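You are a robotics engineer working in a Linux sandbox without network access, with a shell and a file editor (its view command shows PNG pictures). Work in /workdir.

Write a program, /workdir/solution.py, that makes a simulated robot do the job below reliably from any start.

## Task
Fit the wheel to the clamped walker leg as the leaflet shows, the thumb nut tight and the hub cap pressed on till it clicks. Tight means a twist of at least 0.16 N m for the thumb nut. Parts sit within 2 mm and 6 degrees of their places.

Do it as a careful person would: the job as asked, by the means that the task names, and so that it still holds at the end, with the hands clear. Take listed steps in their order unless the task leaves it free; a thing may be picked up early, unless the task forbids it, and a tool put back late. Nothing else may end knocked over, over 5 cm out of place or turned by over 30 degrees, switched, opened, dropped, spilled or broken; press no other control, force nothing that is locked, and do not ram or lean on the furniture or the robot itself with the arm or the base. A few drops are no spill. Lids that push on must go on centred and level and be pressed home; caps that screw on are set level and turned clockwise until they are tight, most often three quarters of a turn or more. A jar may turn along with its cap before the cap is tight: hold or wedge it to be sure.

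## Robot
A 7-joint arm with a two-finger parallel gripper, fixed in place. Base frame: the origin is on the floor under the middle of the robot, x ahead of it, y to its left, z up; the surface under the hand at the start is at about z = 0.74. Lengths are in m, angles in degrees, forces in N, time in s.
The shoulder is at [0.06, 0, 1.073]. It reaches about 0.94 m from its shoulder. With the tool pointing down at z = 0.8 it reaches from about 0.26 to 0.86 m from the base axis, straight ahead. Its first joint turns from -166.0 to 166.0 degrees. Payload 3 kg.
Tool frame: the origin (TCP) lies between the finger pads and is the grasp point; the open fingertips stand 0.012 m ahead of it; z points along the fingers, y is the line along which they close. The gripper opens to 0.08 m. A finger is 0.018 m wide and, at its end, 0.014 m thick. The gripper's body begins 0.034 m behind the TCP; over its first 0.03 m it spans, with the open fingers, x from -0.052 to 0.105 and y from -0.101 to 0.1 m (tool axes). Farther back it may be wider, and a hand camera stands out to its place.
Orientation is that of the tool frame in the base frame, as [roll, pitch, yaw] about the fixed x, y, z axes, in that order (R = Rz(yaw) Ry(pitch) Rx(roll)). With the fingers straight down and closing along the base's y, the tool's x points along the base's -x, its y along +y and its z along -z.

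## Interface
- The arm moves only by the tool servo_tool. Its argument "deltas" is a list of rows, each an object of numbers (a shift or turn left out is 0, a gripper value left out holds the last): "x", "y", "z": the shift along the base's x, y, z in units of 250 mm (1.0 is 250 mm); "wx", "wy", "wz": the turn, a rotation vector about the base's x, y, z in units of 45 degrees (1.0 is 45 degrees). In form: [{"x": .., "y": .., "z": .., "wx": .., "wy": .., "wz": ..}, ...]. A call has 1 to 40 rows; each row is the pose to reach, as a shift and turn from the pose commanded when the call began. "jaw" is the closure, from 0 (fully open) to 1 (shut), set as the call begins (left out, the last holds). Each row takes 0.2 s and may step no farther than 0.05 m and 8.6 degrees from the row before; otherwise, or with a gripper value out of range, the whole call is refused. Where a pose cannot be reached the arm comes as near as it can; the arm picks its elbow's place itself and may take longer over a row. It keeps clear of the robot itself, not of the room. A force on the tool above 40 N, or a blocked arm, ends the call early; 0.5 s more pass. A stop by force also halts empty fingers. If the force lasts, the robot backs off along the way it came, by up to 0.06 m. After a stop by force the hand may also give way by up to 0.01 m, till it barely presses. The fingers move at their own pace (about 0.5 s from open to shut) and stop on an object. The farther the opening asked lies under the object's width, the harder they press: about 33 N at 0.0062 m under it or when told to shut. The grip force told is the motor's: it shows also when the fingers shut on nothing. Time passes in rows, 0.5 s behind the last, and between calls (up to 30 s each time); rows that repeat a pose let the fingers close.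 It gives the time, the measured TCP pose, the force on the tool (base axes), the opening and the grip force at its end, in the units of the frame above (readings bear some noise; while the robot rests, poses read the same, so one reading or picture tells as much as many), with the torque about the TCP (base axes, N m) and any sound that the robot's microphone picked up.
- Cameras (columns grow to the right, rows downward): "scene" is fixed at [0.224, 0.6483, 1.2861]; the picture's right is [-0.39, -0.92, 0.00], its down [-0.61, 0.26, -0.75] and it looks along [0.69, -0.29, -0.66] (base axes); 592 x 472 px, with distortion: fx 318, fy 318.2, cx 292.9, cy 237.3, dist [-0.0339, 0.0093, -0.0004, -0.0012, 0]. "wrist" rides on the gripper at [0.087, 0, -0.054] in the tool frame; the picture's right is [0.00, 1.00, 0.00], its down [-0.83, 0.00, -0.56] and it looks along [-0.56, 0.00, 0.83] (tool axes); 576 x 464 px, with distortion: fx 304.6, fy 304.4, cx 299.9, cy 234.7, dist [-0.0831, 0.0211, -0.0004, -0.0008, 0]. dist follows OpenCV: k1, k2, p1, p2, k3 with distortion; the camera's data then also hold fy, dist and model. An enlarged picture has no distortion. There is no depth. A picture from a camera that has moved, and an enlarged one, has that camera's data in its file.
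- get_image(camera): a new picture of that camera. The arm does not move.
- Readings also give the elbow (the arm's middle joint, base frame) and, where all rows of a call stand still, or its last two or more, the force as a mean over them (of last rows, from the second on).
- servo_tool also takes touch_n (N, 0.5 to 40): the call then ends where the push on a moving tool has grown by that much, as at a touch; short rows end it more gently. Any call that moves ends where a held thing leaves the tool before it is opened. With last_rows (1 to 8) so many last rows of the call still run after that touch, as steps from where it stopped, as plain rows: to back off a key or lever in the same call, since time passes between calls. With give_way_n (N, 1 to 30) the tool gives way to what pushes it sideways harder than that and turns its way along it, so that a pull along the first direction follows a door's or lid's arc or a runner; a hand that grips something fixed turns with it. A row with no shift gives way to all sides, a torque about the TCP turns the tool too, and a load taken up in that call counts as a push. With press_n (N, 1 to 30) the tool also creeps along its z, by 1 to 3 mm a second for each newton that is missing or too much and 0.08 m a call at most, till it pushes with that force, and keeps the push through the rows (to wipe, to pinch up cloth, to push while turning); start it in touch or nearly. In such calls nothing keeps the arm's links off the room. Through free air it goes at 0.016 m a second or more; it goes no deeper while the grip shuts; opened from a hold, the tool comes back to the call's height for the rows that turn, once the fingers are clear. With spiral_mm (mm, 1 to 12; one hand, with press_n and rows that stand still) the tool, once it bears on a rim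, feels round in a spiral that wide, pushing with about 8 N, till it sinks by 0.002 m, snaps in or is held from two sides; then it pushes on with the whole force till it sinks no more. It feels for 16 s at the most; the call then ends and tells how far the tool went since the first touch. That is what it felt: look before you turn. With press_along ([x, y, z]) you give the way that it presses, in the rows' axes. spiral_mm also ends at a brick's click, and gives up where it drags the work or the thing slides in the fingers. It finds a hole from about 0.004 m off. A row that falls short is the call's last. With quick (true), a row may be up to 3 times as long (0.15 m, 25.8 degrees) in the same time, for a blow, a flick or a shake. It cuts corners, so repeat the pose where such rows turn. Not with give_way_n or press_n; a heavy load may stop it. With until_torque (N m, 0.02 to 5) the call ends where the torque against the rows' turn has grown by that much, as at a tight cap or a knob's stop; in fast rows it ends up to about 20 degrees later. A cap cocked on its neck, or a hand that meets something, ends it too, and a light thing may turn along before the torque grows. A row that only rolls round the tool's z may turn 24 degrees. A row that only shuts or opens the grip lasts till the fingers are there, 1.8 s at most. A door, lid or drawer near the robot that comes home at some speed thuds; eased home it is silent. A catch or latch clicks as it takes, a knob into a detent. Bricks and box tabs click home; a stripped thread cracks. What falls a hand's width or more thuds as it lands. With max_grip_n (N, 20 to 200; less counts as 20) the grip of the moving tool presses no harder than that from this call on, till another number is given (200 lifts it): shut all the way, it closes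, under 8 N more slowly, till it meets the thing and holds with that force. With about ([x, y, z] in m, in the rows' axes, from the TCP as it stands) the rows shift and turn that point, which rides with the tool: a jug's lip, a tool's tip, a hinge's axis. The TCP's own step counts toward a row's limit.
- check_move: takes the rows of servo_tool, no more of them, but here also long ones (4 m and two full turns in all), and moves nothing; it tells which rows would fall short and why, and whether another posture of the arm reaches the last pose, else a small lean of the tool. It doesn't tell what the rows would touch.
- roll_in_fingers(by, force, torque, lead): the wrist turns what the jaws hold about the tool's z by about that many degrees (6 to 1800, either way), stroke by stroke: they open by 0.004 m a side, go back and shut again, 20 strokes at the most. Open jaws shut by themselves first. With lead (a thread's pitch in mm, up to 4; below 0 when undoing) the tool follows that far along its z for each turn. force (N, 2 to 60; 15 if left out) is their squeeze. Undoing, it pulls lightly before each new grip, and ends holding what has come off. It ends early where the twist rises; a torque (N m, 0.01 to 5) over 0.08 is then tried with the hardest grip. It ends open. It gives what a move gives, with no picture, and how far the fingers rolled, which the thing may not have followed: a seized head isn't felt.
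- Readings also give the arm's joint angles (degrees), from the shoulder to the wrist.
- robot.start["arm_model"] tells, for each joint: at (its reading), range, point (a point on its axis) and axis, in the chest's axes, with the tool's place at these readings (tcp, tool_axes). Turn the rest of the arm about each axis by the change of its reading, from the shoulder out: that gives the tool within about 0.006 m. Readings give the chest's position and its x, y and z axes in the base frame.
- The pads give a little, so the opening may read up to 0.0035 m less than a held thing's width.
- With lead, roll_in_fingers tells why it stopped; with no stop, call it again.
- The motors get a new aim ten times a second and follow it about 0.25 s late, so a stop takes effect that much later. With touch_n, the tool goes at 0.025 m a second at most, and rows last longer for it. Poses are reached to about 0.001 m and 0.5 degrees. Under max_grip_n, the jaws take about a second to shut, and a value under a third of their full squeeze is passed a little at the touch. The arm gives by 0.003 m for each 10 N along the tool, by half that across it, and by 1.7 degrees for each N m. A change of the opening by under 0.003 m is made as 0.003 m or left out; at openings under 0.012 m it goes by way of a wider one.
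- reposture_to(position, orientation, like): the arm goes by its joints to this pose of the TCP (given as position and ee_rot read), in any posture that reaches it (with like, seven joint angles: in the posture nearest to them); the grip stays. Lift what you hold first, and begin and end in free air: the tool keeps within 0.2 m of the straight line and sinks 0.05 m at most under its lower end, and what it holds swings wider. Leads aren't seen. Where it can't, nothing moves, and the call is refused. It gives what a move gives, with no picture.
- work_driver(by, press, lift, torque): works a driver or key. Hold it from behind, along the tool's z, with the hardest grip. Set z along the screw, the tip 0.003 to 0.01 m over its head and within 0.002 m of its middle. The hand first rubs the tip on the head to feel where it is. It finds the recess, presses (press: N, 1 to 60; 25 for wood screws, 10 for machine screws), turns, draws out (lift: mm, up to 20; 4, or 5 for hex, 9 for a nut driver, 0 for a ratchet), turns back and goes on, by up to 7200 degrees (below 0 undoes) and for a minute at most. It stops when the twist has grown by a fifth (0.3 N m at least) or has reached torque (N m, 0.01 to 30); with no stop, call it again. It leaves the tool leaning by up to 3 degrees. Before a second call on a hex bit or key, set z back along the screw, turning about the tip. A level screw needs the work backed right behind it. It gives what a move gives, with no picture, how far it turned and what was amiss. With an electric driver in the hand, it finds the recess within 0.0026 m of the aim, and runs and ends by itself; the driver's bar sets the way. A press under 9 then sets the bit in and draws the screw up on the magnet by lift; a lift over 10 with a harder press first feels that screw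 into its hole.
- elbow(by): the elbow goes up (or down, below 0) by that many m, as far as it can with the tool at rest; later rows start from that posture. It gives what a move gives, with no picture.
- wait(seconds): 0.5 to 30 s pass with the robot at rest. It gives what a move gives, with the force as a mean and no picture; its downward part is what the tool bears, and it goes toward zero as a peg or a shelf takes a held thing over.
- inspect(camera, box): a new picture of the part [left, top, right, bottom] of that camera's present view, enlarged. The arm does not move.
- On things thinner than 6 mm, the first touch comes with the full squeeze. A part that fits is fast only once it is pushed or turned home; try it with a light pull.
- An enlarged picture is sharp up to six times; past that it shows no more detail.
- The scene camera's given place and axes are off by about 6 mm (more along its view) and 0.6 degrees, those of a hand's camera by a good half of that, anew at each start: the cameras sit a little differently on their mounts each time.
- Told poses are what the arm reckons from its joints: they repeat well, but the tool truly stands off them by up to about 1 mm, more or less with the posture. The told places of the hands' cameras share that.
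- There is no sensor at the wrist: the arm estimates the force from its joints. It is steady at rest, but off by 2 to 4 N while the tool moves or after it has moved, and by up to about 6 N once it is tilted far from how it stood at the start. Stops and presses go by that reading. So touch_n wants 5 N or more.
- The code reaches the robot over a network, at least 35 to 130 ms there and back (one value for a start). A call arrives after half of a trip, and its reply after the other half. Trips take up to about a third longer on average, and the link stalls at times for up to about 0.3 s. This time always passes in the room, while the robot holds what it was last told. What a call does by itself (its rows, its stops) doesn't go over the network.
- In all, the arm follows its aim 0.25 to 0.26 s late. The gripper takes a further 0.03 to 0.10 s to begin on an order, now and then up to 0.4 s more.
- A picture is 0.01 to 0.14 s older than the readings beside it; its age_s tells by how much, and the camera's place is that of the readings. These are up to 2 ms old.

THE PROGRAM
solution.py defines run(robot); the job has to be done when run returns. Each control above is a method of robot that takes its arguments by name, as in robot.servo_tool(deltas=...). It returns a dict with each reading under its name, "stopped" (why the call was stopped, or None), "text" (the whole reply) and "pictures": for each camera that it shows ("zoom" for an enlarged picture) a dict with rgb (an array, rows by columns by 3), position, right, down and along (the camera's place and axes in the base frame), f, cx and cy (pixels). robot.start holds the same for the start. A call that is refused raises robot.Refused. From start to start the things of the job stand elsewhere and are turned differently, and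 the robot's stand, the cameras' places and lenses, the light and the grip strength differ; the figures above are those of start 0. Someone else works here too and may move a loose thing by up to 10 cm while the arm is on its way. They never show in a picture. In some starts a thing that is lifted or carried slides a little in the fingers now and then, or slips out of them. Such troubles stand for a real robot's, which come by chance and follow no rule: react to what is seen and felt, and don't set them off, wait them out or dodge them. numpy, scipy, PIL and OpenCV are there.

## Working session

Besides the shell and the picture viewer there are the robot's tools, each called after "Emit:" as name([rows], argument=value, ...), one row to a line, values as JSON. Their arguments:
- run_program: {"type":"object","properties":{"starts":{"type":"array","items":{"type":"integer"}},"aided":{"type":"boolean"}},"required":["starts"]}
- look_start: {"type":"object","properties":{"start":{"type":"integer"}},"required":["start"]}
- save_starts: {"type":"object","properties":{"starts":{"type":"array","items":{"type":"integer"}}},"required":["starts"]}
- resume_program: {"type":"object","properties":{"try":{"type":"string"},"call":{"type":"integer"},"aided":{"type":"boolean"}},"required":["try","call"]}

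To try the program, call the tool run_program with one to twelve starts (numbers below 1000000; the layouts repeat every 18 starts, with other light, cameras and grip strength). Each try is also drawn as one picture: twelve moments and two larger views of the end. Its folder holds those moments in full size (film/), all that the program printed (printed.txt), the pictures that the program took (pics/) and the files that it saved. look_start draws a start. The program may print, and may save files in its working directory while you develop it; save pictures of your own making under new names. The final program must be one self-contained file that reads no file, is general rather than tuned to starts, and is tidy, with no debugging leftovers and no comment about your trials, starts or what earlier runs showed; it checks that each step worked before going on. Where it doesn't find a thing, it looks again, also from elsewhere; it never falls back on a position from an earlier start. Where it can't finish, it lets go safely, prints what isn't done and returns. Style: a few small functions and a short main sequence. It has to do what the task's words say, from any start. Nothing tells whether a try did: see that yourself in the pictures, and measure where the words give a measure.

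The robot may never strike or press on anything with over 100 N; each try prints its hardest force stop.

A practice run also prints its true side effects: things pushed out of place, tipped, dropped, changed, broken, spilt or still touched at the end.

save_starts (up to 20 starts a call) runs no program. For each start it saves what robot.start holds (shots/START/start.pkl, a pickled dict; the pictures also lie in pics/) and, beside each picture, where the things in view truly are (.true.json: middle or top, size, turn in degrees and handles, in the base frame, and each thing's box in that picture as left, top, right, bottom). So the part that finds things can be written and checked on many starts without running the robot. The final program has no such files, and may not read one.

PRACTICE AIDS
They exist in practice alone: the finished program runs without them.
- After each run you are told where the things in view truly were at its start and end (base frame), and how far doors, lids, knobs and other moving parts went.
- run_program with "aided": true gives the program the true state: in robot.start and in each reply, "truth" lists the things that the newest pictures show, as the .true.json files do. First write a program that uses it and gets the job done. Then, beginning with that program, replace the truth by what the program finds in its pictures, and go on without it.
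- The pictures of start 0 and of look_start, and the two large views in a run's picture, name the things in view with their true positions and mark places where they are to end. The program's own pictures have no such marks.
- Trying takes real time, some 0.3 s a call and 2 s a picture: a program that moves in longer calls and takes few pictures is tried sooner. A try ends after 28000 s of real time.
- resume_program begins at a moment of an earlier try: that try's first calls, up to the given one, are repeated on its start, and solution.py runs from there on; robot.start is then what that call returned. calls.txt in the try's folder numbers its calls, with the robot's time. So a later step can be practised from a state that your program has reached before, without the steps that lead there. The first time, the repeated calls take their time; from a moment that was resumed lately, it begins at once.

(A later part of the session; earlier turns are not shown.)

```bash
cd /workdir; cat src/b_vision.py
```

```text
# ---------------------------------------------------------------- pictures

Sighting = namedtuple("Sighting", "centre axis quality")


def camera_pose(picture):
    axes = np.column_stack([picture["right"], picture["down"], picture["along"]])
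    return np.array(picture["position"], float), Rotation.from_matrix(axes).as_matrix()


class View:
    """A picture with its lens and the camera's place and axes."""

    def __init__(self, picture, place, axes):
        self.rgb = picture["rgb"]
        self.place, self.axes = place, axes
        self.focal = np.array([picture["f"], picture.get("fy", picture["f"])])
        self.middle = np.array([picture["cx"], picture["cy"]])
        self.distortion = np.array(picture.get("dist", np.zeros(5)), float)

    def pixels(self, points):
        """Where points fall in the picture; far outside if they are beside or behind it."""
        local = (points - self.place) @ self.axes
        flat = local[..., :2] / np.maximum(local[..., 2:], 1e-6)
        x, y = flat[..., :1], flat[..., 1:]
        r2 = np.minimum(x * x + y * y, 3.0)
        k1, k2, p1, p2, k3 = self.distortion
        skew = np.concatenate([2 * p1 * x * y + p2 * (r2 + 2 * x * x),
                               2 * p2 * x * y + p1 * (r2 + 2 * y * y)], -1)
        bent = flat * (1 + r2 * (k1 + r2 * (k2 + r2 * k3))) + skew
        return np.where(r2 < 3.0, bent * self.focal + self.middle, -1e3)

    def on_plane(self, pixels, point, normal):
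        """Where pixels of an enlarged (undistorted) picture meet a plane."""
        rays = np.column_stack([(pixels - self.middle) / self.focal, np.ones(len(pixels))]) @ self.axes.T
        return self.place + rays * ((point - self.place) @ normal / (rays @ normal))[:, None]

    def colours(self, points):
        """The colours at a grid of points, NaN outside the picture."""
        pixels = self.pixels(points).astype(np.float32)
        rgb = self.rgb.astype(np.float32)
        steps = norm(np.diff(pixels[len(pixels) // 2], axis=0), axis=-1)
        blur = 0.35 * float(np.clip(np.median(steps), 2.0, 10.0))
        return cv2.remap(cv2.GaussianBlur(rgb, (0, 0), blur), pixels[..., 0], pixels[..., 1],
                         cv2.INTER_LINEAR, borderValue=(np.nan,) * 3)


def plane_grid(centre, frame, half, step):
    """A grid of points on the plane through centre that the frame's x and y span."""
    nx, ny = np.round(np.broadcast_to(half, 2) / step).astype(int)
    x, y = np.meshgrid(np.arange(-nx, nx + 1) * step, np.arange(-ny, ny + 1) * step)
    return centre + x[..., None] * frame[:, 0] + y[..., None] * frame[:, 1]


def mosaic(views, points):
    """The colours at a grid of points, each from the first view that shows it."""
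    colours = views[0].colours(points)
    for view in views[1:]:
        colours = np.where(np.isnan(colours), view.colours(points), colours)
    return colours


def greenness(rgb):
    return np.nan_to_num((rgb[..., 1] - np.maximum(rgb[..., 0], rgb[..., 2])) / (rgb[..., 1] + 15))


def band_colour(views, part, centre, axis):
    """The median colour of the part's coloured band, were it at this place."""
    points = centre + circle(60, axis)[:, None] * np.linspace(*part.band, 12)[:, None]
    colours = mosaic(views, points).reshape(-1, 3)
    colours = colours[~np.isnan(colours[:, 0])]
    return np.median(colours, axis=0) if len(colours) else np.array([0.0, 255.0, 0.0])


def has_colour(part, rgb):
    red, green, blue = rgb + 8
    neutral = 0.85 < red / green < 1.35 and 0.6 < blue / green < 1.2
    return {"red": red > 1.5 * max(green, blue),
            "brass": 0.85 < red / green < 1.9 and (blue < 0.6 * green or green > 200),  # or in a glare
            "grey": neutral,
            "black": neutral and green < 130}[part.colour]


def edge_directions(colours):
    """Each pixel's edge direction as a doubled angle, of length 1 at a clear edge and 0 at none."""
    smooth = cv2.GaussianBlur(np.sqrt(colours + 4), (5, 5), 0.8)
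    gy, gx = np.gradient(smooth, axis=(0, 1))
    xx, yy, xy = (gx * gx).sum(-1), (gy * gy).sum(-1), (gx * gy).sum(-1)
    return [np.nan_to_num(f / (xx + yy + 0.03)) for f in (xx - yy, 2 * xy)]


def ring_match(directions, radius, towards):
    """How well a circle of this radius in pixels (or its half towards a side) fits round each pixel."""
    size = int(radius) + 3
    y, x = np.mgrid[-size:size + 1, -size:size + 1]
    weight = np.exp(-((np.hypot(x, y) - radius) / 0.9) ** 2)
    if towards.any():
        weight = weight * (x * towards[0] + y * towards[1] > 0.3 * radius)
    angle = 2 * np.arctan2(y, x)
    return sum(cv2.filter2D(field, -1, (weight * wave / weight.sum()).astype(np.float32),
                            borderType=cv2.BORDER_CONSTANT)
               for field, wave in zip(directions, (np.cos(angle), np.sin(angle))))


def ring_scores(views, rings, centre, frame, half, step):
    """Places on a grid round centre, and how well the rings fit at each in views from one spot."""
    margin = int(max(ring.radius for ring in rings) / step) + 4
    grid = plane_grid(centre, frame, np.add(half, margin * step), step)
    towards = unit((views[0].place - centre) @ frame[:, :2])
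    directions = {depth: edge_directions(mosaic(views, grid - depth * frame[:, 2]))
                  for depth in {ring.depth for ring in rings}}
    scores = np.mean([ring_match(directions[ring.depth], ring.radius / step, towards * ring.side)
                      for ring in rings], axis=0)
    inner = np.s_[margin:-margin, margin:-margin]
    return grid[inner], scores[inner]


def peaks(places, scores, least, spacing):
    """The local bests of a score map, best first, as (score, place)."""
    best = (scores >= cv2.dilate(scores, np.ones((spacing, spacing)))) & (scores > least)
    return sorted(zip(scores[best], places[best]), key=lambda peak: -peak[0])


def ring_edges(view, ring, centre, axis, window, axle=None):
    """The pixels of the strongest edge within a window along a ring, and how many were sought."""
    spokes = circle(90, axis)
    middle = centre - ring.depth * axis
    towards = view.place - middle
    towards = unit(towards - (towards @ axis) * axis)
    shown = (spokes @ towards * ring.side > 0.3) | (ring.side == WHOLE)
    if axle is not None and middle[2] < axle[2] - MM:
        aside = np.abs(spokes @ np.cross(axis, towards)) * ring.radius
        shown &= (spokes @ towards > 0) | (aside > 1.6 * AXLE_RADIUS)
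    offsets = np.linspace(-window, window, 25)
    colours = view.colours(middle + spokes[:, None] * (ring.radius + offsets)[:, None])
    slope = norm(np.gradient(np.sqrt(colours + 4), offsets, axis=1), axis=-1)
    shown &= ~np.isnan(slope).any(1)
    spokes, slope = spokes[shown], slope[shown] + 1e-9
    weight = (slope / slope.max(1, keepdims=True)) ** 8
    radii = ring.radius + weight @ offsets / weight.sum(1)
    clear = (slope.max(1) * 2 * window > 0.35) & (np.abs(slope.argmax(1) - 12) < 11)
    return view.pixels(middle + spokes[clear] * radii[clear, None]), len(spokes)


def ring_misfit(view, ring, pixels, centre, axis):
    middle = centre - ring.depth * axis
    return norm(view.on_plane(pixels, middle, axis) - middle, axis=1) - ring.radius


def fit_rings(views, rings, centre, axis, leeway=(3 * MM, 3.0), axle=None):
    """Refine a rough place and axis, each loosely held within its leeway, to the rings' edges."""
    frame = frame_on(axis)
    pairs = [(view, ring) for view in views for ring in rings]
    fine = [max(0.1 * MM, 0.005 * ring.radius) for _, ring in pairs]

    def pose(x):
        return centre + x[:3] * leeway[0], unit(frame @ [*np.radians(x[3:] * leeway[1]), 1.0])

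    def misfits(x):
        return np.concatenate([ring_misfit(view, ring, pixels, *pose(x)) / scale
                               for (view, ring), (pixels, _), scale in zip(pairs, edges, fine)])

    x = np.zeros(5)
    for width in (7, 5, 4, 4):
        edges = [ring_edges(view, ring, *pose(x), width * scale, axle)
                 for (view, ring), scale in zip(pairs, fine)]
        x = least_squares(lambda x: np.r_[np.arcsinh(misfits(x) * 2) / 2, x], x, max_nfev=20).x
    sought = max(sum(count for _, count in edges), 60 * len(views))
    return Sighting(*pose(x), np.sum(np.abs(misfits(x)) < 1.0) / sought)


def find_part(view, part, guesses, half, axle=None):
    """The best fit of a part within half of any guessed (place, axis), or None."""
    step = np.clip(part.radius / 45, 0.25 * MM, 0.5 * MM)
    rough = []
    for centre, axis in guesses:
        found = peaks(*ring_scores([view], part.rings, centre, frame_on(axis), half, step), 0.15, 9)
        rough += [(score, place, axis) for score, place in found[:2]]
    rough.sort(key=lambda guess: -guess[0])
    fits = [fit_rings([view], part.rings, place, axis, axle=axle) for _, place, axis in rough[:3]]
    least = 0.28 if part is WHEEL else 0.41  # the hub's edges are faint
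    fits = [fit for fit in fits
            if fit.quality > least and has_colour(part, band_colour([view], part, fit.centre, fit.axis))]
    return max(fits, key=lambda fit: fit.quality, default=None)


def spot_parts(views, part, centre, frame, half):
    """The places, likeliest first, where a part may lie on a level plane."""
    rings = [ring for ring in part.rings if ring.side == WHOLE]
    step = 1 * MM if part is WHEEL else 0.6 * MM
    found = peaks(*ring_scores(views, rings, centre, frame, half, step), 0.6, 15)
    return [place for _, place in found[:30] if has_colour(part, band_colour(views, part, place, UP))]
```

```bash
cd /workdir; cat src/c_arm.py src/d_bench.py
```

```text
# ---------------------------------------------------------------- arm and camera

class Arm:
    """Moves the tool to poses in the base frame and keeps the latest readings."""

    def __init__(self, robot):
        self.robot = robot
        self.shoulder = np.add(robot.start["chest position"], robot.start["arm_model"]["point"][0])
        self.holding = None
        self.read(robot.start)
        self.aim_here()

    def read(self, reply):
        self.reply = reply
        self.place = np.array(reply["position"], float)
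        self.axes = Rotation.from_euler("xyz", reply["ee_rot"], degrees=True).as_matrix()
        self.force = np.array(reply["ft_force"], float)
        self.opening = reply["grip_width"]

    def aim_here(self):
        self.aim, self.aim_axes = self.place, self.axes

    def row(self, place, axes):
        rotation = Rotation.from_matrix(axes @ self.aim_axes.T).as_rotvec(degrees=True)
        values = np.r_[(place - self.aim) / 0.25, rotation / 45]
        return dict(zip(("x", "y", "z", "wx", "wy", "wz"), values.tolist()))

    def follow(self, poses, **options):
        """Run through poses; tells whether the tool got to the last one."""
        for first in range(0, len(poses), 16):
            batch = poses[first:first + 16]
            self.read(self.robot.servo_tool(deltas=[self.row(*pose) for pose in batch], **options))
            self.aim, self.aim_axes = batch[-1]
            cut_short = self.reply["stopped"] or "short by" in self.reply["text"]
            if cut_short:
                self.aim_here()
            self.check_hold()
            if cut_short:
                return False
        return True

    def move(self, place, axes=None, step=0.035, rest=0, **options):
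        """Go straight to a pose in rows of this step, and rest there for some rows."""
        axes = self.aim_axes if axes is None else axes
        shift = place - self.aim
        rotation = Rotation.from_matrix(axes @ self.aim_axes.T).as_rotvec(degrees=True)
        count = int(max(norm(shift) / step, norm(rotation) / 8)) + 1
        shares = np.minimum(np.arange(1, count + rest + 1) / count, 1)
        return self.follow([(self.aim + shift * share, turn(rotation, share) @ self.aim_axes)
                            for share in shares], **options)

    def settle(self, place, axes=None):
        """Go to a pose in free air and take out what the arm misses it by."""
        axes = self.aim_axes if axes is None else axes
        self.move(place, axes, rest=2)
        for _ in range(2):
            skew = np.degrees(Rotation.from_matrix(axes @ self.axes.T).magnitude())
            if norm((place - self.place) * [1, 1, 0.5]) < 0.6 * MM and skew < 0.6:
                break
            self.aim_here()
            self.move(place, axes, rest=2)

    def lower(self, z, force, step=2 * MM):
        """Go straight down to this height or till the push grows by force; tells whether it got there."""
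        return self.move(at_height(self.aim, z), step=step, touch_n=force)

    def unwind(self):
        """Draw the hand up and in, where there is room, and take the plain elbow-up posture."""
        out = unit((self.aim - self.shoulder) * [1, 1, 0])
        self.move(at_height(self.aim, self.shoulder[2]))
        self.move(self.shoulder + 0.45 * out, rest=1)
        plain = [heading(out), -15, 0, 135, 0, 60, wrapped(heading(out) - heading(-self.axes[:, 0]))]
        with suppress(self.robot.Refused):
            self.read(self.robot.reposture_to(position=self.place.tolist(), orientation=self.reply["ee_rot"],
                                              like=np.round(plain).tolist()))
            self.aim_here()

    def can_reach(self, *poses):
        reply = self.robot.check_move(deltas=[self.row(*pose) for pose in poses])
        return "would fall short" not in reply["text"]

    def within_reach(self, place):
        """The nearest place at this height that the arm reaches with ease."""
        out = (place - self.shoulder) * [1, 1, 0]
        return place - unit(out) * (norm(out) - np.clip(norm(out), 0.3, EASY_REACH))

    def open_to(self, width):
        self.holding = None
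        self.read(self.robot.servo_tool(deltas=[{}] * 2, jaw=float(np.clip(1 - width / 0.08, 0, 1))))

    def grip(self, part, force=200):
        self.read(self.robot.servo_tool(deltas=[{}] * 6, jaw=1.0, max_grip_n=force))
        self.holding = part
        self.check_hold()

    def check_hold(self):
        part = self.holding
        if part and not -4.5 * MM < self.opening - part.width < 2 * MM:
            self.open_to(max(part.width, self.opening) + GRIP_ROOM)
            raise Missed(f"the {part.name} is not in the fingers")


class Camera:
    """The hand camera, placed by the tool's pose and its own mount."""

    def __init__(self, arm):
        self.arm = arm
        self.lens = arm.robot.start["pictures"]["wrist"]
        place, axes = camera_pose(self.lens)
        self.offset, self.tilt = (place - arm.place) @ arm.axes, arm.axes.T @ axes

    def view(self, picture):
        arm = self.arm
        return View(picture, arm.place + arm.axes @ self.offset, arm.axes @ self.tilt)

    def whole(self):
        return self.view(self.arm.robot.get_image(camera="wrist")["pictures"]["wrist"])

    def enlarged(self, middle, width):
        size = np.array(self.lens["rgb"].shape[1::-1])
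        half = np.clip(width / size[0], 1 / 6, 0.95) * size / 2
        middle = np.clip(middle, half, size - half)
        box = np.round(np.r_[middle - half, middle + half]).astype(int).tolist()
        return self.view(self.arm.robot.inspect(camera="wrist", box=box)["pictures"]["zoom"])

    def close_up(self, point, radius):
        """An enlarged picture of what lies within a radius of a point."""
        view = self.view(self.lens)
        depth = max((point - view.place) @ view.axes[:, 2], 0.05)
        return self.enlarged(view.pixels(point), 2.3 * radius * view.focal[0] / depth)

    def tiles(self):
        """Enlarged pictures that cover the view above the fingers."""
        height, width = self.lens["rgb"].shape[:2]
        return [self.enlarged(np.array([x * width, y * height]), 0.37 * width)
                for y in (0.18, 0.52) for x in (0.5, 0.18, 0.82)]

    def calibrate(self, rings, views, poses, centres):
        """Correct the mount so that views of level rings agree; gives their place, or None."""
        edges = [[ring_edges(view, ring, centre, UP, 0.4 * MM)[0] for ring in rings]
                 for view, centre in zip(views, centres)]
        centre = np.median(centres, axis=0)

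        def mount(x):
            return self.offset + x[:3] * 3 * MM, self.tilt @ turn(x[3:6], 0.4)

        def misfits(x):
            offset, tilt = mount(x)
            parts = []
            for view, (place, axes), found in zip(views, poses, edges):
                view.place, view.axes = place + axes @ offset, axes @ tilt
                parts += [ring_misfit(view, ring, pixels, centre + x[6:] * MM, UP)
                          for ring, pixels in zip(rings, found)]
            return np.concatenate(parts)

        x = least_squares(lambda x: np.r_[misfits(x) / MM, x[:6]], np.zeros(9), loss="soft_l1").x
        misfit = np.percentile(np.abs(misfits(x)), 90)
        if misfit < 0.5 * MM:
            self.offset, self.tilt = mount(x)
            return centre + x[6:] * MM
        return None


# ---------------------------------------------------------------- the bench

# Where to look for parts: along and across the board from its middle, and the swing of the view.
VIEWPOINTS = ((0, 0, 0), (0.08, 0, 40), (-0.08, 0, -40), (0.25, 0, 0),
              (0, 0.15, 0), (0, -0.1, 0), (-0.25, 0, 0))


def board_outline(view, centre, half):
    """Middle, axes and size of the largest green patch; its y axis points away from the leg."""
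    step = 2.5 * MM
    grid = plane_grid(centre, np.eye(3), half, step)
    colours = view.colours(grid)
    green = greenness(colours)
    least = max(0.1, 0.5 * np.median(green[green > 0.11])) if (green > 0.11).any() else 1
    mask = cv2.morphologyEx((green > least).astype(np.uint8), cv2.MORPH_OPEN, np.ones((3, 3)))
    count, labels, stats, _ = cv2.connectedComponentsWithStats(mask)
    if count < 2 or stats[1:, cv2.CC_STAT_AREA].max() * step ** 2 < 0.01:
        return None
    patch = grid[labels == 1 + stats[1:, cv2.CC_STAT_AREA].argmax()][:, :2]
    middle, size, angle = cv2.minAreaRect(patch.astype(np.float32))
    frame = turn(UP, angle if size[0] > size[1] else angle + 90)
    middle = at_height(middle, centre[2])

    def green_at_leg(frame):
        plate = plane_grid(middle + frame @ [*AXLE_ON_BOARD - [0.09, 0], 0], frame, (0.1, 0.025), step)
        return np.mean(greenness(view.colours(plate)) > least)

    return middle, min(frame, frame @ turn(UP, 180), key=green_at_leg), np.sort(size)[::-1]


class Bench:
    """What is known of the work place, and the looking that keeps it up to date."""

    def __init__(self, arm):
        self.arm, self.camera = arm, Camera(arm)
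        self.board = np.array([0.0, 0.0, 0.74 + BOARD_THICKNESS])  # the middle of its top
        self.frame = np.eye(3)                                     # x along the leg, towards the axle
        self.axle = self.board + AXLE_HEIGHT * UP                  # its tip
        self.places = {part: [] for part in LOOSE_PARTS}           # last seen, likeliest first
        self.pegs = []
        self.fitted = []

    @property
    def yaw(self):
        """The yaw at which the camera looks across the board at the leg."""
        return heading(-self.frame[:, 1])

    @property
    def travel_height(self):
        return self.axle[2] + 0.05

    def travel(self, place, axes):
        """Go up, across above everything on the board, and down."""
        arm = self.arm
        if arm.place[2] < self.travel_height - 5 * MM:
            arm.move(at_height(arm.aim, self.travel_height), step=0.025)
        above = at_height(place, max(place[2], self.travel_height))
        arm.move(above, axes, rest=1)
        if abs(arm.reply["joint angles"][0]) > WOUND_UP:
            arm.unwind()
            arm.move(above, axes, rest=1)
        if place[2] < self.travel_height:
            arm.move(place, axes, step=0.025, rest=1)

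    def hover(self, point, yaw, height, back=0.0, lean=0.0):
        """Bring the TCP this high over a point and back from it, to look at it."""
        place = point + height * UP - back * turn(UP, yaw)[:, 0]
        self.travel(self.arm.within_reach(place), pointing_down(yaw, lean))

    def yaw_within_range(self, place, yaw):
        """The nearest yaw that the wrist joint allows at a place."""
        outward = heading(place - self.arm.shoulder)
        return outward + np.clip(wrapped(yaw - outward), -95, 140)

    # -- the board

    def glimpse_board(self, views):
        for view in views:
            outline = board_outline(view, at_height(self.arm.shoulder, self.board[2]), 1.1)
            if outline:
                yield outline

    def find_board(self):
        pictures = self.arm.robot.start["pictures"].values()
        seen = list(self.glimpse_board(View(picture, *camera_pose(picture)) for picture in pictures))
        guesses = [middle for middle, _, size in sorted(seen, key=lambda outline: -outline[2].prod())]
        guesses += [at_height(self.arm.shoulder + 0.6 * turn(UP, angle)[:, 0], self.board[2])
                    for angle in (45, 0, -45, -90, 0, 90)]
        for middle in guesses:
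            yaw = heading(middle - self.arm.shoulder)
            for _ in range(3):
                self.hover(middle, self.yaw_within_range(middle, yaw), 0.36, back=0.11)
                outline = board_outline(self.camera.whole(), middle, 0.5)
                if outline is None:
                    break
                middle, frame, size = outline
                if np.abs(size + 0.008 - BOARD_SIZE).max() < 0.022:  # its edges blur
                    self.board, self.frame = middle, frame
                    self.axle = middle + frame @ [*AXLE_ON_BOARD, AXLE_HEIGHT]
                    return
                yaw = yaw + wrapped(2 * (heading(frame[:, 1]) - yaw)) / 2
        raise Stuck("the kit board is not to be seen")

    # -- loose parts

    def floor_at(self, place):
        """The height of the board, or of the table beside it."""
        on_board = (np.abs((place - self.board) @ self.frame)[:2] < BOARD_SIZE / 2).all()
        return self.board[2] - (0 if on_board else BOARD_THICKNESS)

    def on_leg(self, place):
        along, across, _ = (place - self.axle) @ self.frame
        return any(first < along < last and abs(across) < half for first, last, half, _ in LEG_BOXES)

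    def to_fit(self, part):
        """How many of this part are not on the axle yet."""
        return sum(step.part is part and step not in self.fitted for step in STEPS)

    def lying(self):
        """The loose parts with their likeliest places."""
        return [(part, place) for part in LOOSE_PARTS for place in self.places[part][:self.to_fit(part)]]

    def survey(self, viewpoint=VIEWPOINTS[0], parts=LOOSE_PARTS):
        """Look down on the board, or on a spot beside its middle, and note where these parts lie."""
        along, across, swing = viewpoint
        middle = self.board + self.frame @ [along, across, 0]
        self.hover(middle, self.yaw_within_range(middle, self.yaw + swing), 0.30, back=0.06)
        tiles = self.camera.tiles()
        self.places.update({part: [] for part in parts})
        for part in filter(self.to_fit, parts):
            rest = PEG_HEIGHT if part in (BEARING, WASHER) else 0.0
            found = spot_parts(tiles, part, middle + (rest + part.height) * UP, self.frame, (0.32, 0.2))
            taken = self.lying()
            found.sort(key=lambda place: any(apart(place, spot) < other.radius for other, spot in taken))
            self.places[part] = [place for place in found if not self.on_leg(place)][:self.to_fit(part) + 1]

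    def look_closely(self, part, place):
        """The part, if it lies about here at a height that fits it."""
        rests = (PEG_HEIGHT, 0.0) if part in (BEARING, WASHER) else (0.0,)
        guesses = [(at_height(place, self.floor_at(place) + rest + part.height), UP) for rest in rests]
        seen = find_part(self.camera.close_up(place, part.radius + 16 * MM), part, guesses, 14 * MM)
        if seen is None:
            return None
        found = seen.centre[2] - part.height - self.floor_at(seen.centre)
        return seen if any(abs(found - rest) < 3 * MM for rest in rests) else None

    def obstacles(self, besides, fitted):
        """Points on the tops of all things but the one at a place, with these steps done."""
        foot = at_height(self.axle, self.board[2])
        points = [plane_grid(foot + self.frame @ [(first + last) / 2, 0, height], self.frame,
                             ((last - first) / 2, half), 4 * MM).reshape(-1, 3)
                  for first, last, half, height in LEG_BOXES]
        points += [disc(self.axle, AXLE_RADIUS)]
        points += [disc(self.axle + step.seat * UP, step.part.radius) for step in fitted]
        tops = [(part.radius, place) for part, place in self.lying()]
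        tops += [(AXLE_RADIUS, peg) for peg in self.pegs]
        points += [disc(place, radius) for radius, place in tops if apart(place, besides) > 10 * MM]
        return np.vstack(points)

    def free_spot(self, part, near):
        """The nearest place on the board with room all round, out from under the fitted wheel."""
        spots = plane_grid(self.board, self.frame, BOARD_SIZE / 2 - 0.04, 0.01).reshape(-1, 3)
        room = cKDTree(self.obstacles(near, STEPS[:3])[:, :2]).query(spots[:, :2])[0] - part.radius
        good = (apart(spots, self.axle) > 0.145) & (apart(spots, self.arm.shoulder) < EASY_REACH)
        cost = apart(spots, near) + 10 * np.maximum(0.04 - room, 0)
        return at_height(spots[good][cost[good].argmin()], self.board[2] + part.height)

    # -- exact measures

    def sight_from_around(self, place):
        """Views of a bearing from several sides, with the tool's poses and where each puts it."""
        looks = []
        for swing, height, back, lean in ((0, 0.16, -0.06, 0), (0, 0.08, 0, 0), (-45, 0.08, 0, 0),
                                          (0, 0.12, 0.06, 22), (90, 0.08, 0, 0)):
            self.hover(place, self.yaw_within_range(place, self.yaw + swing), height, back, lean)
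            view = self.camera.close_up(place, 0.025)
            seen = find_part(view, BEARING, [(place, UP)], 0.014)
            if seen is None:
                return None
            place = seen.centre
            looks.append((view, (self.arm.place, self.arm.axes), place))
        return looks

    def calibrate_camera(self):
        """Find how the camera sits on the hand, and the board's height."""
        for viewpoint in VIEWPOINTS:
            self.survey(viewpoint)
            for place in self.places[BEARING][:2]:
                looks = self.sight_from_around(place)
                top = self.camera.calibrate(BEARING.rings, *zip(*looks)) if looks else None
                if top is not None:
                    rise = top[2] - BEARING.height - self.board[2]
                    rise -= PEG_HEIGHT if rise > PEG_HEIGHT / 2 else 0
                    self.board, self.axle = self.board + rise * UP, self.axle + rise * UP
                    return
        raise Stuck("no bearing is to be seen clearly")

    def find_axle(self):
        for swings in ((-40, 50, 0), (-20, 25, 70)):
            views = []
            for swing in swings:
                self.hover(self.axle, self.yaw_within_range(self.axle, self.yaw + swing), 0.05)
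                views.append(self.camera.close_up(self.axle - 0.03 * UP, 0.042))
            maps = [ring_scores([view], AXLE_RINGS, self.axle, np.eye(3), 0.02, 0.25 * MM) for view in views]
            found = peaks(maps[0][0], np.mean([scores for _, scores in maps], axis=0), 0.3, 9)
            if found:
                rough = found[0][1]
                self.axle = fit_rings(views, AXLE_RINGS, rough, UP, (2 * MM, 0.05), rough).centre
                return
        raise Stuck("the axle is not to be seen clearly")

    def height_on_axle(self, step):
        """How far above its seat the step's part sits on the axle, or None; follows the axle's tip."""
        part, seat = step.part, self.axle + step.seat * UP
        span = max(part.height - step.seat, 10 * MM)  # up to where it would stand on the tip
        for swing in (0, 45):
            self.hover(self.axle, self.yaw_within_range(self.axle, self.yaw + swing), 0.05)
            view = self.camera.close_up(seat + span / 3 * UP, part.radius + span / 2)
            guesses = [(seat + rise * UP, UP) for rise in np.arange(0, span, 6 * MM)]
            seen = find_part(view, part, guesses, 4 * MM, self.axle)
            if seen and apart(seen.centre, self.axle) < 4 * MM:
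                if swing == 0 and part not in FASTENERS:
                    self.follow_tip(view)
                ray = seen.centre - view.place
                top = view.place[2] + ray[2] * apart(self.axle, view.place) / norm(ray[:2])
                cocked = part.radius * norm(seen.axis[:2]) if part is BEARING else 0.0
                return top + cocked - seat[2]
        return None

    def follow_tip(self, view):
        """The leg may have shifted a little on the board."""
        found = peaks(*ring_scores([view], AXLE_RINGS[:1], self.axle, np.eye(3), 2.5 * MM, 0.2 * MM), 0.4, 9)
        if found:
            shift = found[0][1] - self.axle
            self.axle = self.axle + shift * (1.0 if norm(shift) > MM else 0.4)
```

```bash
cd /workdir; cat src/e_hand.py src/f_steps.py
```

```text
# ---------------------------------------------------------------- picking and carrying

Grasp = namedtuple("Grasp", "place yaw lean")
Hold = namedtuple("Hold", "centre axis lean")  # a held part's place and axis in tool axes


def square_hold(depth):
    """The hold of a part that sits straight in the fingers, its top this far ahead of the TCP."""
    return Hold(np.array([0, 0, depth]), -UP, 0)


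def clearance(points, place, axes, opening):
    """The least gap between these points and the hand as it comes straight down to a pose."""
    boxes = list(HAND_BOXES)
    for side in (-1, 1):
        for thick, first, last in ((14 * MM, -8 * MM, FINGERTIP), (27 * MM, -PALM, -8 * MM)):
            inner, outer = sorted(side * (opening / 2 + np.array([0, thick])))
            boxes.append(((-10 * MM, inner, first), (10 * MM, outer, last)))
    local = np.vstack([(points - place - rise * UP) @ axes for rise in np.arange(0, 0.11, 0.02)])
    return min(norm(local - np.clip(local, low, high), axis=1).min(initial=1.0) for low, high in boxes)


def lies_low(bench, part, top):
    """Whether a part is so low that only the very ends of the fingers can take it."""
    return part is WASHER and top[2] < bench.floor_at(top) + PEG_HEIGHT


def grip_place(bench, part, top, yaw, lean):
    """Where the TCP is to grip a part, its fingertips no lower than the surface."""
    lowest = pointing_down(yaw, lean) @ [7 * MM if lean else 0, 0, FINGERTIP]
    if lies_low(bench, part, top):
        return at_height(top, bench.floor_at(top)) - lowest
    return at_height(top, max(top[2] + part.grip, bench.floor_at(top) - lowest[2]))


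def grasps(bench, part, top, fitted):
    """The grasps of a part that keep the hand clear with these steps done, best first."""
    points = bench.obstacles(top, fitted)
    points = points[apart(points, top) < 0.17]
    for lean, stretch in ((0, 0), (8, 0), (16, 0), (24, 0), (24, 0.02)):
        options = []
        for swing in range(-130, 131, 10):
            yaw = bench.yaw_within_range(top, bench.yaw + swing)
            place, axes = grip_place(bench, part, top, yaw, lean), pointing_down(yaw, lean)
            if apart(place - WRIST * axes[:, 2], bench.arm.shoulder) < EASY_REACH + stretch:
                gap = clearance(points, place, axes, part.width + GRIP_ROOM)
                if gap > 3 * MM:
                    options.append((abs(swing) - 15 * min(gap / MM, 10), Grasp(place, yaw, lean)))
        yield from (grasp for _, grasp in sorted(options, key=lambda option: option[0]))


def plan_grasp(bench, part, top):
    """The best grasp that the arm can reach, or None."""
    for grasp in grasps(bench, part, top, bench.fitted):
        axes = pointing_down(grasp.yaw, grasp.lean)
        if bench.arm.can_reach((grasp.place + LOOK_HEIGHT * UP, axes), (grasp.place, axes)):
            return grasp
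    return None


def approach(bench, part, place):
    """Bring the hand over a part said to lie here; gives its sighting and the grasp, or None."""
    for _ in range(3):
        grasp = plan_grasp(bench, part, place)
        if grasp is None:
            return None
        bench.arm.open_to(part.width + GRIP_ROOM)
        bench.travel(grasp.place + LOOK_HEIGHT * UP, pointing_down(grasp.yaw, grasp.lean))
        seen = bench.look_closely(part, place)
        if seen is None:
            return None
        if apart(seen.centre, place) < 4 * MM:
            return seen, grasp._replace(place=grip_place(bench, part, seen.centre, grasp.yaw, grasp.lean))
        place = seen.centre
    return None


def search(bench, part):
    """Try the known places of a part, then look over the bench from one spot after another."""
    for viewpoint in (None,) + VIEWPOINTS:
        if viewpoint:
            bench.survey(viewpoint, LOOSE_PARTS if viewpoint is VIEWPOINTS[0] else (part,))
        while bench.places[part]:
            found = approach(bench, part, bench.places[part].pop(0))
            if found:
                return found
    raise Stuck(f"the {part.name} is not to be found where the hand can take it")


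def pick(bench, part):
    """Find a part, grip it and lift it; gives how it sits in the fingers."""
    arm = bench.arm
    seen, grasp = search(bench, part)
    arm.settle(grasp.place + 0.025 * UP)
    arm.lower(grasp.place[2], 8, step=4 * MM)
    if arm.place[2] > grasp.place[2] + 2 * MM:
        raise Missed(f"the fingers met something beside the {part.name}")
    if lies_low(bench, part, seen.centre):  # feel for the surface, and shut gently so as not to ride up
        arm.lower(grasp.place[2] - 4 * MM, 6, step=0.5 * MM)
        arm.grip(part, GENTLE_GRIP_N)
    else:
        arm.grip(part)
    del bench.places[part][bench.to_fit(part) - 1:]
    if seen.centre[2] - part.height > bench.floor_at(seen.centre) + PEG_HEIGHT / 2:
        bench.pegs.append(seen.centre)
    hold = Hold((seen.centre - arm.place) @ arm.axes * [1, 0, 1], UP @ arm.axes, grasp.lean)
    arm.move(arm.aim + 0.015 * UP, step=5 * MM)
    return hold


def measure_hold(bench, part, hold):
    """Look at how a part sits in the fingers now, in case it has slid."""
    arm = bench.arm
    centre = arm.place + arm.axes @ hold.centre
    view = bench.camera.close_up(centre, part.radius + 8 * MM)
    guesses = [(centre, turn(arm.axes[:, 1], tilt) @ arm.axes @ hold.axis) for tilt in (0, -8, 8, -16, 16)]
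    seen = find_part(view, HELD_WASHER if part is WASHER else part, guesses, 8 * MM)
    if seen is None:
        return hold
    centre, axis = (seen.centre - arm.place) @ arm.axes * [1, 0, 1], seen.axis @ arm.axes
    ray = unit(centre - bench.camera.offset)  # the picture says least about the distance
    centre = centre + ray * np.clip((hold.centre[0] - centre[0]) / ray[0], -1.2 * MM, 1.2 * MM)
    return Hold(centre, axis if norm(axis - hold.axis) > np.radians(3.5) else hold.axis, hold.lean)


def carry(bench, part, hold, spot, yaw):
    """Carry a part over a spot and stand it upright there, its top at the spot's height."""
    arm = bench.arm
    bench.travel(at_height(spot, bench.travel_height), pointing_down(yaw, hold.lean))
    hold = measure_hold(bench, part, hold)
    axes = frame_on(arm.aim_axes @ hold.axis).T @ arm.aim_axes
    place = spot - axes @ hold.centre
    arm.move(at_height(place, arm.aim[2]), axes)
    arm.settle(place, axes)
    if apart(arm.place, place) > 3 * MM:
        raise Stuck(f"the arm cannot bring the {part.name} to its place")
    return hold


def let_go(arm, part):
    arm.open_to(part.width + 9 * MM)
    arm.move(arm.aim + 0.02 * UP, step=7 * MM)


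def set_aside(bench, part, hold):
    """Put the held part down where there is room for the hand."""
    arm = bench.arm
    spot = bench.free_spot(part, arm.place)
    yaws = (grasp.yaw for grasp in grasps(bench, part, spot, bench.fitted) if grasp.lean >= hold.lean)
    carry(bench, part, hold, spot + 0.025 * UP, next(yaws, bench.yaw))
    arm.lower(arm.aim[2] - 0.026, 6)
    let_go(arm, part)
    bench.places[part].insert(0, spot)


def make_room_for_wheel(bench):
    """Move away the parts that the fitted wheel would hang over."""
    for part, place in bench.lying():
        if part is not WHEEL and bench.places[part][0] is place:
            grasp = next(grasps(bench, part, place, STEPS[:3]), None)
            if grasp is None or grasp.lean:
                set_aside(bench, part, pick(bench, part))


# ---------------------------------------------------------------- the steps
# Each part has a way to put it on and a way to drive it home. Both tell whether
# it proved as fast as it has to be: the nut by its twist, the cap by its click.

# Where to feel for the axle, in the tool's x and y. The jaws centre a part in y alone.
NUDGES_MM = ((0.7, 0), (-0.7, 0), (0, 0.7), (0, -0.7), (1.6, 0), (-1.6, 0),
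             (0, 1.4), (0, -1.4), (2.6, 0), (-2.6, 0), (3.8, 0), (-3.8, 0))


def bring_to_axle(bench, part, clear):
    """Fetch a part and hold it upright over the axle, its underside this far over the tip."""
    hold = pick(bench, part)
    if part in (WASHER, NUT) and hold.lean:  # these need an upright hand
        set_aside(bench, part, hold)
        hold = pick(bench, part)
    return carry(bench, part, hold, bench.axle + (part.height + clear) * UP, bench.yaw)


def thread_on(arm, z):
    """Lower the held part along the axle to this height of the TCP, easing it off any catch."""
    start = arm.aim
    for nudge in NUDGES_MM:
        arm.lower(z, 9)
        if arm.place[2] < z + 1.5 * MM:
            return
        arm.move(arm.aim + 3 * MM * UP)
        arm.settle(at_height(start + arm.aim_axes[:, :2] @ nudge * MM, arm.aim[2]))
    arm.lower(z, 9)


def slide_on(bench, step):
    """Take a part down the axle as far as the fingers can go, and let it go."""
    arm, part = bench.arm, step.part
    bring_to_axle(bench, part, 4 * MM)
    over_top = arm.aim[2] - (bench.axle[2] + part.height + 4 * MM)
    lowest = bench.axle[2] - PALM + 5 * MM
    if WHEEL_STEP in bench.fitted:
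        lowest = bench.axle[2] + WHEEL_STEP.seat + FINGERTIP + 1.5 * MM
    thread_on(arm, max(bench.axle[2] + step.seat + over_top, lowest))
    if arm.place[2] - over_top - part.height > bench.axle[2] - 4 * MM:
        set_aside(bench, part, square_hold(over_top))
        raise Missed(f"the {step.name} would not go over the axle's tip")
    let_go(arm, part)
    return True


def push_home(bench, step, height):
    """Straddle the axle with the fingertips and press a hanging part down level, twice crosswise."""
    arm = bench.arm
    arm.open_to(13 * MM)
    for swing in (60, 0):
        axes = pointing_down(bench.yaw_within_range(bench.axle, bench.yaw + swing))
        arm.settle(bench.axle + (max(step.seat + height, -0.02) + FINGERTIP + 8 * MM) * UP, axes)
        start = arm.aim
        arm.lower(bench.axle[2] + max(step.seat + FINGERTIP - 5 * MM, 4 * MM - PALM), 9)
        arm.move(start, step=0.02)
    return True


def twists_while_turning(arm, angle):
    """Turn the tool clockwise in small steps; gives the torque read at each."""
    twists = []
    for _ in range(round(angle / 3)):
        arm.move(arm.aim, turn(UP, -3) @ arm.aim_axes, rest=1)
        twists.append(arm.reply["wrist_torque"][2])
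    return twists


def turn_nut_home(bench, place):
    """Turn the nut on till the fingers slide round it; gives the twist that it stands."""
    arm = bench.arm
    arm.settle(place, pointing_down(bench.yaw_within_range(place, bench.yaw - 40) + 90))
    unloaded = np.mean(twists_while_turning(arm, 21))
    arm.grip(NUT, NUT_GRIP_N)
    twists = twists_while_turning(arm, 69)
    arm.open_to(NUT.width + GRIP_ROOM)
    return np.convolve(twists, np.ones(3) / 3, "valid").max() - unloaded


def tighten(bench):
    """Run the started nut down its thread; tells whether it proved tight."""
    arm = bench.arm
    for _ in range(7):
        arm.holding = None
        arm.read(arm.robot.roll_in_fingers(by=720, force=15, torque=1.4 * TIGHT_NM, lead=THREAD_PITCH_MM))
        arm.aim_here()
        place = at_height(bench.axle, arm.place[2])
        if arm.reply["stopped"] and turn_nut_home(bench, place) > 1.4 * TIGHT_NM:
            return True
        arm.settle(place, pointing_down(bench.yaw))
    return False


def screw_on(bench, step):
    """Set the nut level on the thread with a light push and screw it down."""
    arm = bench.arm
    bring_to_axle(bench, NUT, 4 * MM)
    arm.lower(arm.aim[2] - 10 * MM, 5, step=1 * MM)
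    arm.follow([(arm.aim, arm.aim_axes)] * 8, press_n=5)
    return tighten(bench)


def screw_home(bench, step, height):
    bench.arm.open_to(NUT.width + GRIP_ROOM)
    bench.arm.settle(bench.axle + (step.seat + height + NUT.grip) * UP, pointing_down(bench.yaw))
    return tighten(bench)


def press_till_click(arm, reach):
    """Go down to a touch within reach and press harder and harder; tells whether a click was heard."""
    arm.lower(arm.aim[2] - reach, 5)
    for _ in range(16):
        if "heard: snap" in arm.reply["text"] or arm.force[2] > 32:
            break
        arm.move(arm.aim - 1.4 * MM * UP, rest=1)
    clicked = "heard: snap" in arm.reply["text"]
    arm.move(arm.place, arm.aim_axes)
    return clicked


def press_on(bench, step):
    """Set the cap on the nut, centred and level, and press it till it clicks."""
    bring_to_axle(bench, CAP, 8 * MM)
    clicked = press_till_click(bench.arm, 12 * MM)
    let_go(bench.arm, CAP)
    return clicked


def press_home(bench, step, height):
    bench.arm.open_to(13 * MM)
    bench.arm.settle(bench.axle + (step.seat + height + FINGERTIP + 8 * MM) * UP, pointing_down(bench.yaw))
    return press_till_click(bench.arm, 10 * MM)


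def do_step(bench, step):
    """Put a part on, and work it home till it is seen on its seat and proved fast."""
    put_on, drive_home = {NUT: (screw_on, screw_home), CAP: (press_on, press_home)}.get(
        step.part, (slide_on, push_home))
    height = None
    for _ in range(8):
        try:
            if step is WHEEL_STEP and height is None:
                make_room_for_wheel(bench)
            fast = put_on(bench, step) if height is None else drive_home(bench, step, height)
        except Missed as trouble:
            print(f"Another attempt is needed: {trouble}.")
            fast = step.part not in FASTENERS
        height = bench.height_on_axle(step)
        if height is None:
            bench.survey()
        elif fast and abs(height) < SEAT_TOLERANCE:
            bench.fitted.append(step)
            return
    raise Stuck(f"the {step.name} would not go home")


def withdraw(bench):
    """Leave what is still held on the axle or on the board, and take the hand clear."""
    arm, part = bench.arm, bench.arm.holding
    with suppress(Missed, arm.robot.Refused):
        if part and apart(arm.place, bench.axle) < AXLE_RADIUS and arm.place[2] < bench.axle[2] + part.height:
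            let_go(arm, part)
        elif part:
            set_aside(bench, part, square_hold(part.grip))
    arm.move(at_height(arm.aim, max(arm.aim[2], bench.travel_height + 0.08)), step=0.025)


def run(robot):
    bench = Bench(Arm(robot))
    try:
        bench.find_board()
        bench.calibrate_camera()
        bench.find_axle()
        bench.survey()
        for step in STEPS:
            do_step(bench, step)
        print("The wheel is fitted, the thumb nut is tight and the hub cap has clicked on.")
    except (Stuck, robot.Refused) as trouble:
        undone = [step.name for step in STEPS if step not in bench.fitted]
        print(f"Stopped: {trouble}. Not fitted: {', '.join(undone)}.")
    withdraw(bench)
```

```bash
cd /workdir; cat src/dev.py; cat cal4.py; ls runs | tail -20
```

```text
# ---- development logging
import pickle as _pk, time as _tm, functools as _ft
np.set_printoptions(precision=4, suppress=True, linewidth=200)
TAG=['start']; _LOG=[]; _ARM=[None]; _J=[]
def _t(): return f"[{_ARM[0].reply['t']:6.1f}]" if _ARM[0] else ''
def _f(x):
    if isinstance(x,Part) or isinstance(x,Step): return x.name
    if isinstance(x,Sighting): return f"S({np.round(x.centre,4)} tilt {tilt_of(x.axis):.1f} q{x.quality:.2f})"
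    if isinstance(x,Hold): return f"H({np.round(x.centre*1000,1)} ax {np.round(np.degrees(x.axis[:2]),1)} lean {x.lean})"
    if isinstance(x,Grasp): return f"G({np.round(x.place,4)} yaw {x.yaw:.0f} lean {x.lean})"
    if isinstance(x,(Bench,Arm,View,Camera)): return ''
    if isinstance(x,tuple): return ' '.join(map(_f,x))
    if isinstance(x,(float,np.floating)): return f'{x:.4f}'
    if isinstance(x,np.ndarray): return str(np.round(x,4))
    return str(x)
def _trace(owner,name,after=None,args=True):
    f=owner[name] if isinstance(owner,dict) else getattr(owner,name)
    @_ft.wraps(f)
    def g(*a,**k):
        old=TAG[0]; TAG[0]=name+':'+' '.join(x.name for x in a if isinstance(x,(Part,Step)))
        try: r=f(*a,**k)
        finally: TAG[0]=old
        print(_t(),name,_f(a) if args else '','->',_f(r),after(*a) if after else '')
        return r
    if isinstance(owner,dict): owner[name]=g
    else: setattr(owner,name,g)
_view0=Camera.view
def _view(self, picture):
    v=_view0(self,picture)
    if picture is not self.lens:
        _LOG.append(dict(tag=TAG[0],pic={k:(x if k!='rgb' else cv2.imencode('.png',x)[1]) for k,x in dict(picture).items()},place=v.place,axes=v.axes,p=self.arm.place,R=self.arm.axes,t=self.arm.reply['t'],calls=[]))
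    return v
Camera.view=_view
_find0=find_part
def find_part(view,part,guesses,half,*a,**k):
    r=_find0(view,part,guesses,half,*a,**k)
    _LOG[-1]['calls'].append((part.name,guesses,half,a,None if r is None else tuple(r)))
    if r is None: print(_t(),'   NOT SEEN',part.name,TAG[0],'pic',len(_LOG)-1)
    elif not TAG[0].startswith(('look_c','calib','sight')): print(_t(),'   seen',_f(r),'pic',len(_LOG)-1)
    return r
_read0=Arm.read
def _read(self,reply):
    _read0(self,reply); _ARM[0]=self
    txt=reply.get('text','')
    _J.append((reply['t'],*reply['position'],*reply['ee_rot'],*reply['joint angles'],*reply['elbow']))
    extra=[l for l in txt.split('\n') if l.startswith(('heard','stopped','strokes')) or 'short by' in l or 'out of reach' in l]
    if extra: print(_t(),'   !',' | '.join(l.split(';')[0].replace('the force on the tool changed by as much as was asked','touch') for l in extra)[:200],self.place,self.force,self.opening)
Arm.read=_read
_trace(Bench,'find_board',lambda b:f'{b.board} yaw {b.yaw:.1f}')
_trace(Bench,'survey',lambda b,*a:'; '.join(f'{p.name} {np.round(np.array(v)[:,:2],3).tolist()}' for p,v in b.places.items() if v))
_trace(Bench,'calibrate_camera',lambda b:f'{b.camera.offset} {b.board}')
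_trace(Bench,'find_axle',lambda b:f'{b.axle}')
_trace(Bench,'look_closely')
_trace(Bench,'height_on_axle',lambda b,*a:f'axle {b.axle}')
_G=globals()
_trace(_G,'plan_grasp')
_trace(_G,'measure_hold')
_trace(_G,'set_aside',lambda b,p,*a:f'{b.places[p][0]}')
_trace(_G,'thread_on',lambda a,*x:f'{a.place} {a.force}')
_trace(_G,'push_home')
_trace(_G,'turn_nut_home')
_trace(_G,'twists_while_turning',lambda a,*x:f'grip {a.reply["grasp_force"]}')
_run0=run
import builtins as _b
_OUT=[]
def print(*a):
    s=' '.join(map(str,a)); _OUT.append(s)
    if not s.startswith('['): _b.print(_t(),s)
def run(robot):
    t=_tm.time()
    try: _run0(robot)
    finally:
        open('trace.txt','w').write('\n'.join(_OUT)+'\n')
        np.save('joints.npy',np.array(_J)); _pk.dump(_LOG,open('log.pkl','wb')); print('pictures',len(_LOG),'cpu',round(_tm.process_time(),1),'wall',round(_tm.time()-t))
import pickle,numpy as np
from final import *
np.set_printoptions(precision=2,suppress=True,linewidth=200)
X=pickle.load(open('cal.pkl','rb'))
def fit(d,s,sl,told=False,zp=None):
    def mount(x): return d['off']+x[:3]*3*MM,d['tilt']@turn(x[3:6],0.35)
    def pl(x):
        o,t=mount(x); return np.array([p+R@(o+t@c) for p,R,c,_ in d['looks']])
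    def f(x):
        P=pl(x); r=np.r_[((P-P.mean(0))/(np.array([s,s,sl])*MM)).ravel(),x]
        return r if zp is None else np.r_[r,(P.mean(0)[2]-0.763)/zp/MM]
    x=least_squares(f,np.zeros(6)).x
    P=pl(x); d['res']=np.abs(P-P.mean(0)).max()*1000; d['x']=x
    return mount(x)
def ev(name,F):
    A=[]
    for d in X:
        o,t=F(d)
        W=lambda l:l[0]+l[1]@(o+t@l[2])
        z=np.mean([W(l)[2] for l in d['looks']])*1000-763
        hy=np.mean([(o+t@l[2])[1] for l in d['hand']])*1000 if d['hand'] else np.nan
        hz=np.mean([(o+t@l[2])[2] for l in d['hand'][:1]])*1000 if d['hand'] else np.nan
        lz=W(d['low'][-1])[2]*1000-821.8 if d['low'] else np.nan
        A.append([z,hy,lz])
    A=np.array(A); print(f'{name:22s} mean',np.nanmean(A,0),'sd',np.nanstd(A,0),'max',np.nanmax(abs(A-np.nanmedian(A,0)),0),'res',np.percentile([d.get('res',0) for d in X],[50,95,100]),'xsd',np.std([d.get('x',np.zeros(6)) for d in X],0))
    return A
ev('none',lambda d:(d['off'],d['tilt']))
ev('current',lambda d:d['cur'])
for s,sl in ((.1,.3),(.2,.3),(.3,.4),(.4,.5),(.6,.6)): ev(f'points {s} {sl}',lambda d:fit(d,s,sl))
ev('points+z2',lambda d:fit(d,.3,.4,zp=2)); ev('points+z1',lambda d:fit(d,.3,.4,zp=1))
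print('--- no lean view, height by touch')
def fit2(d,s,sl,keep):
    e=dict(d,looks=[d['looks'][i] for i in keep]); o,t=fit(e,s,sl); d['res']=e['res']; d['x']=e['x']
    z=np.mean([(l[0]+l[1]@(o+t@l[2]))[2] for l in e['looks']])
    return o+[0,0,z-0.763],t
for s,sl in ((.2,.3),(.3,.4),(.3,.8),(.5,.6)): ev(f'four {s} {sl}',lambda d:fit2(d,s,sl,(0,1,2,4)))
ev('five',lambda d:fit2(d,.3,.4,(0,1,2,3,4)))
# x check: bearing on the axle versus y-free estimate
def hx(F):
    A=[]
    for d in X:
        o,t=F(d); A+=[(o+t@l[2])[0]*1000 for l in d['hand']]
    return np.round([np.mean(A),np.std(A),np.abs(A).max()],2)
print('hand x cur',hx(lambda d:d['cur']),'four',hx(lambda d:fit2(d,.3,.4,(0,1,2,4))))
031_start3019
032_start3019
033_start3019
034_start3019
035_start3019
036_start3019
037_start3019
038_start3019
039_start4000
039_start4001
039_start4002
039_start4003
039_start4004
039_start4005
039_start4006
039_start4007
039_start4008
039_start4009
039_start4010
039_start4011
```

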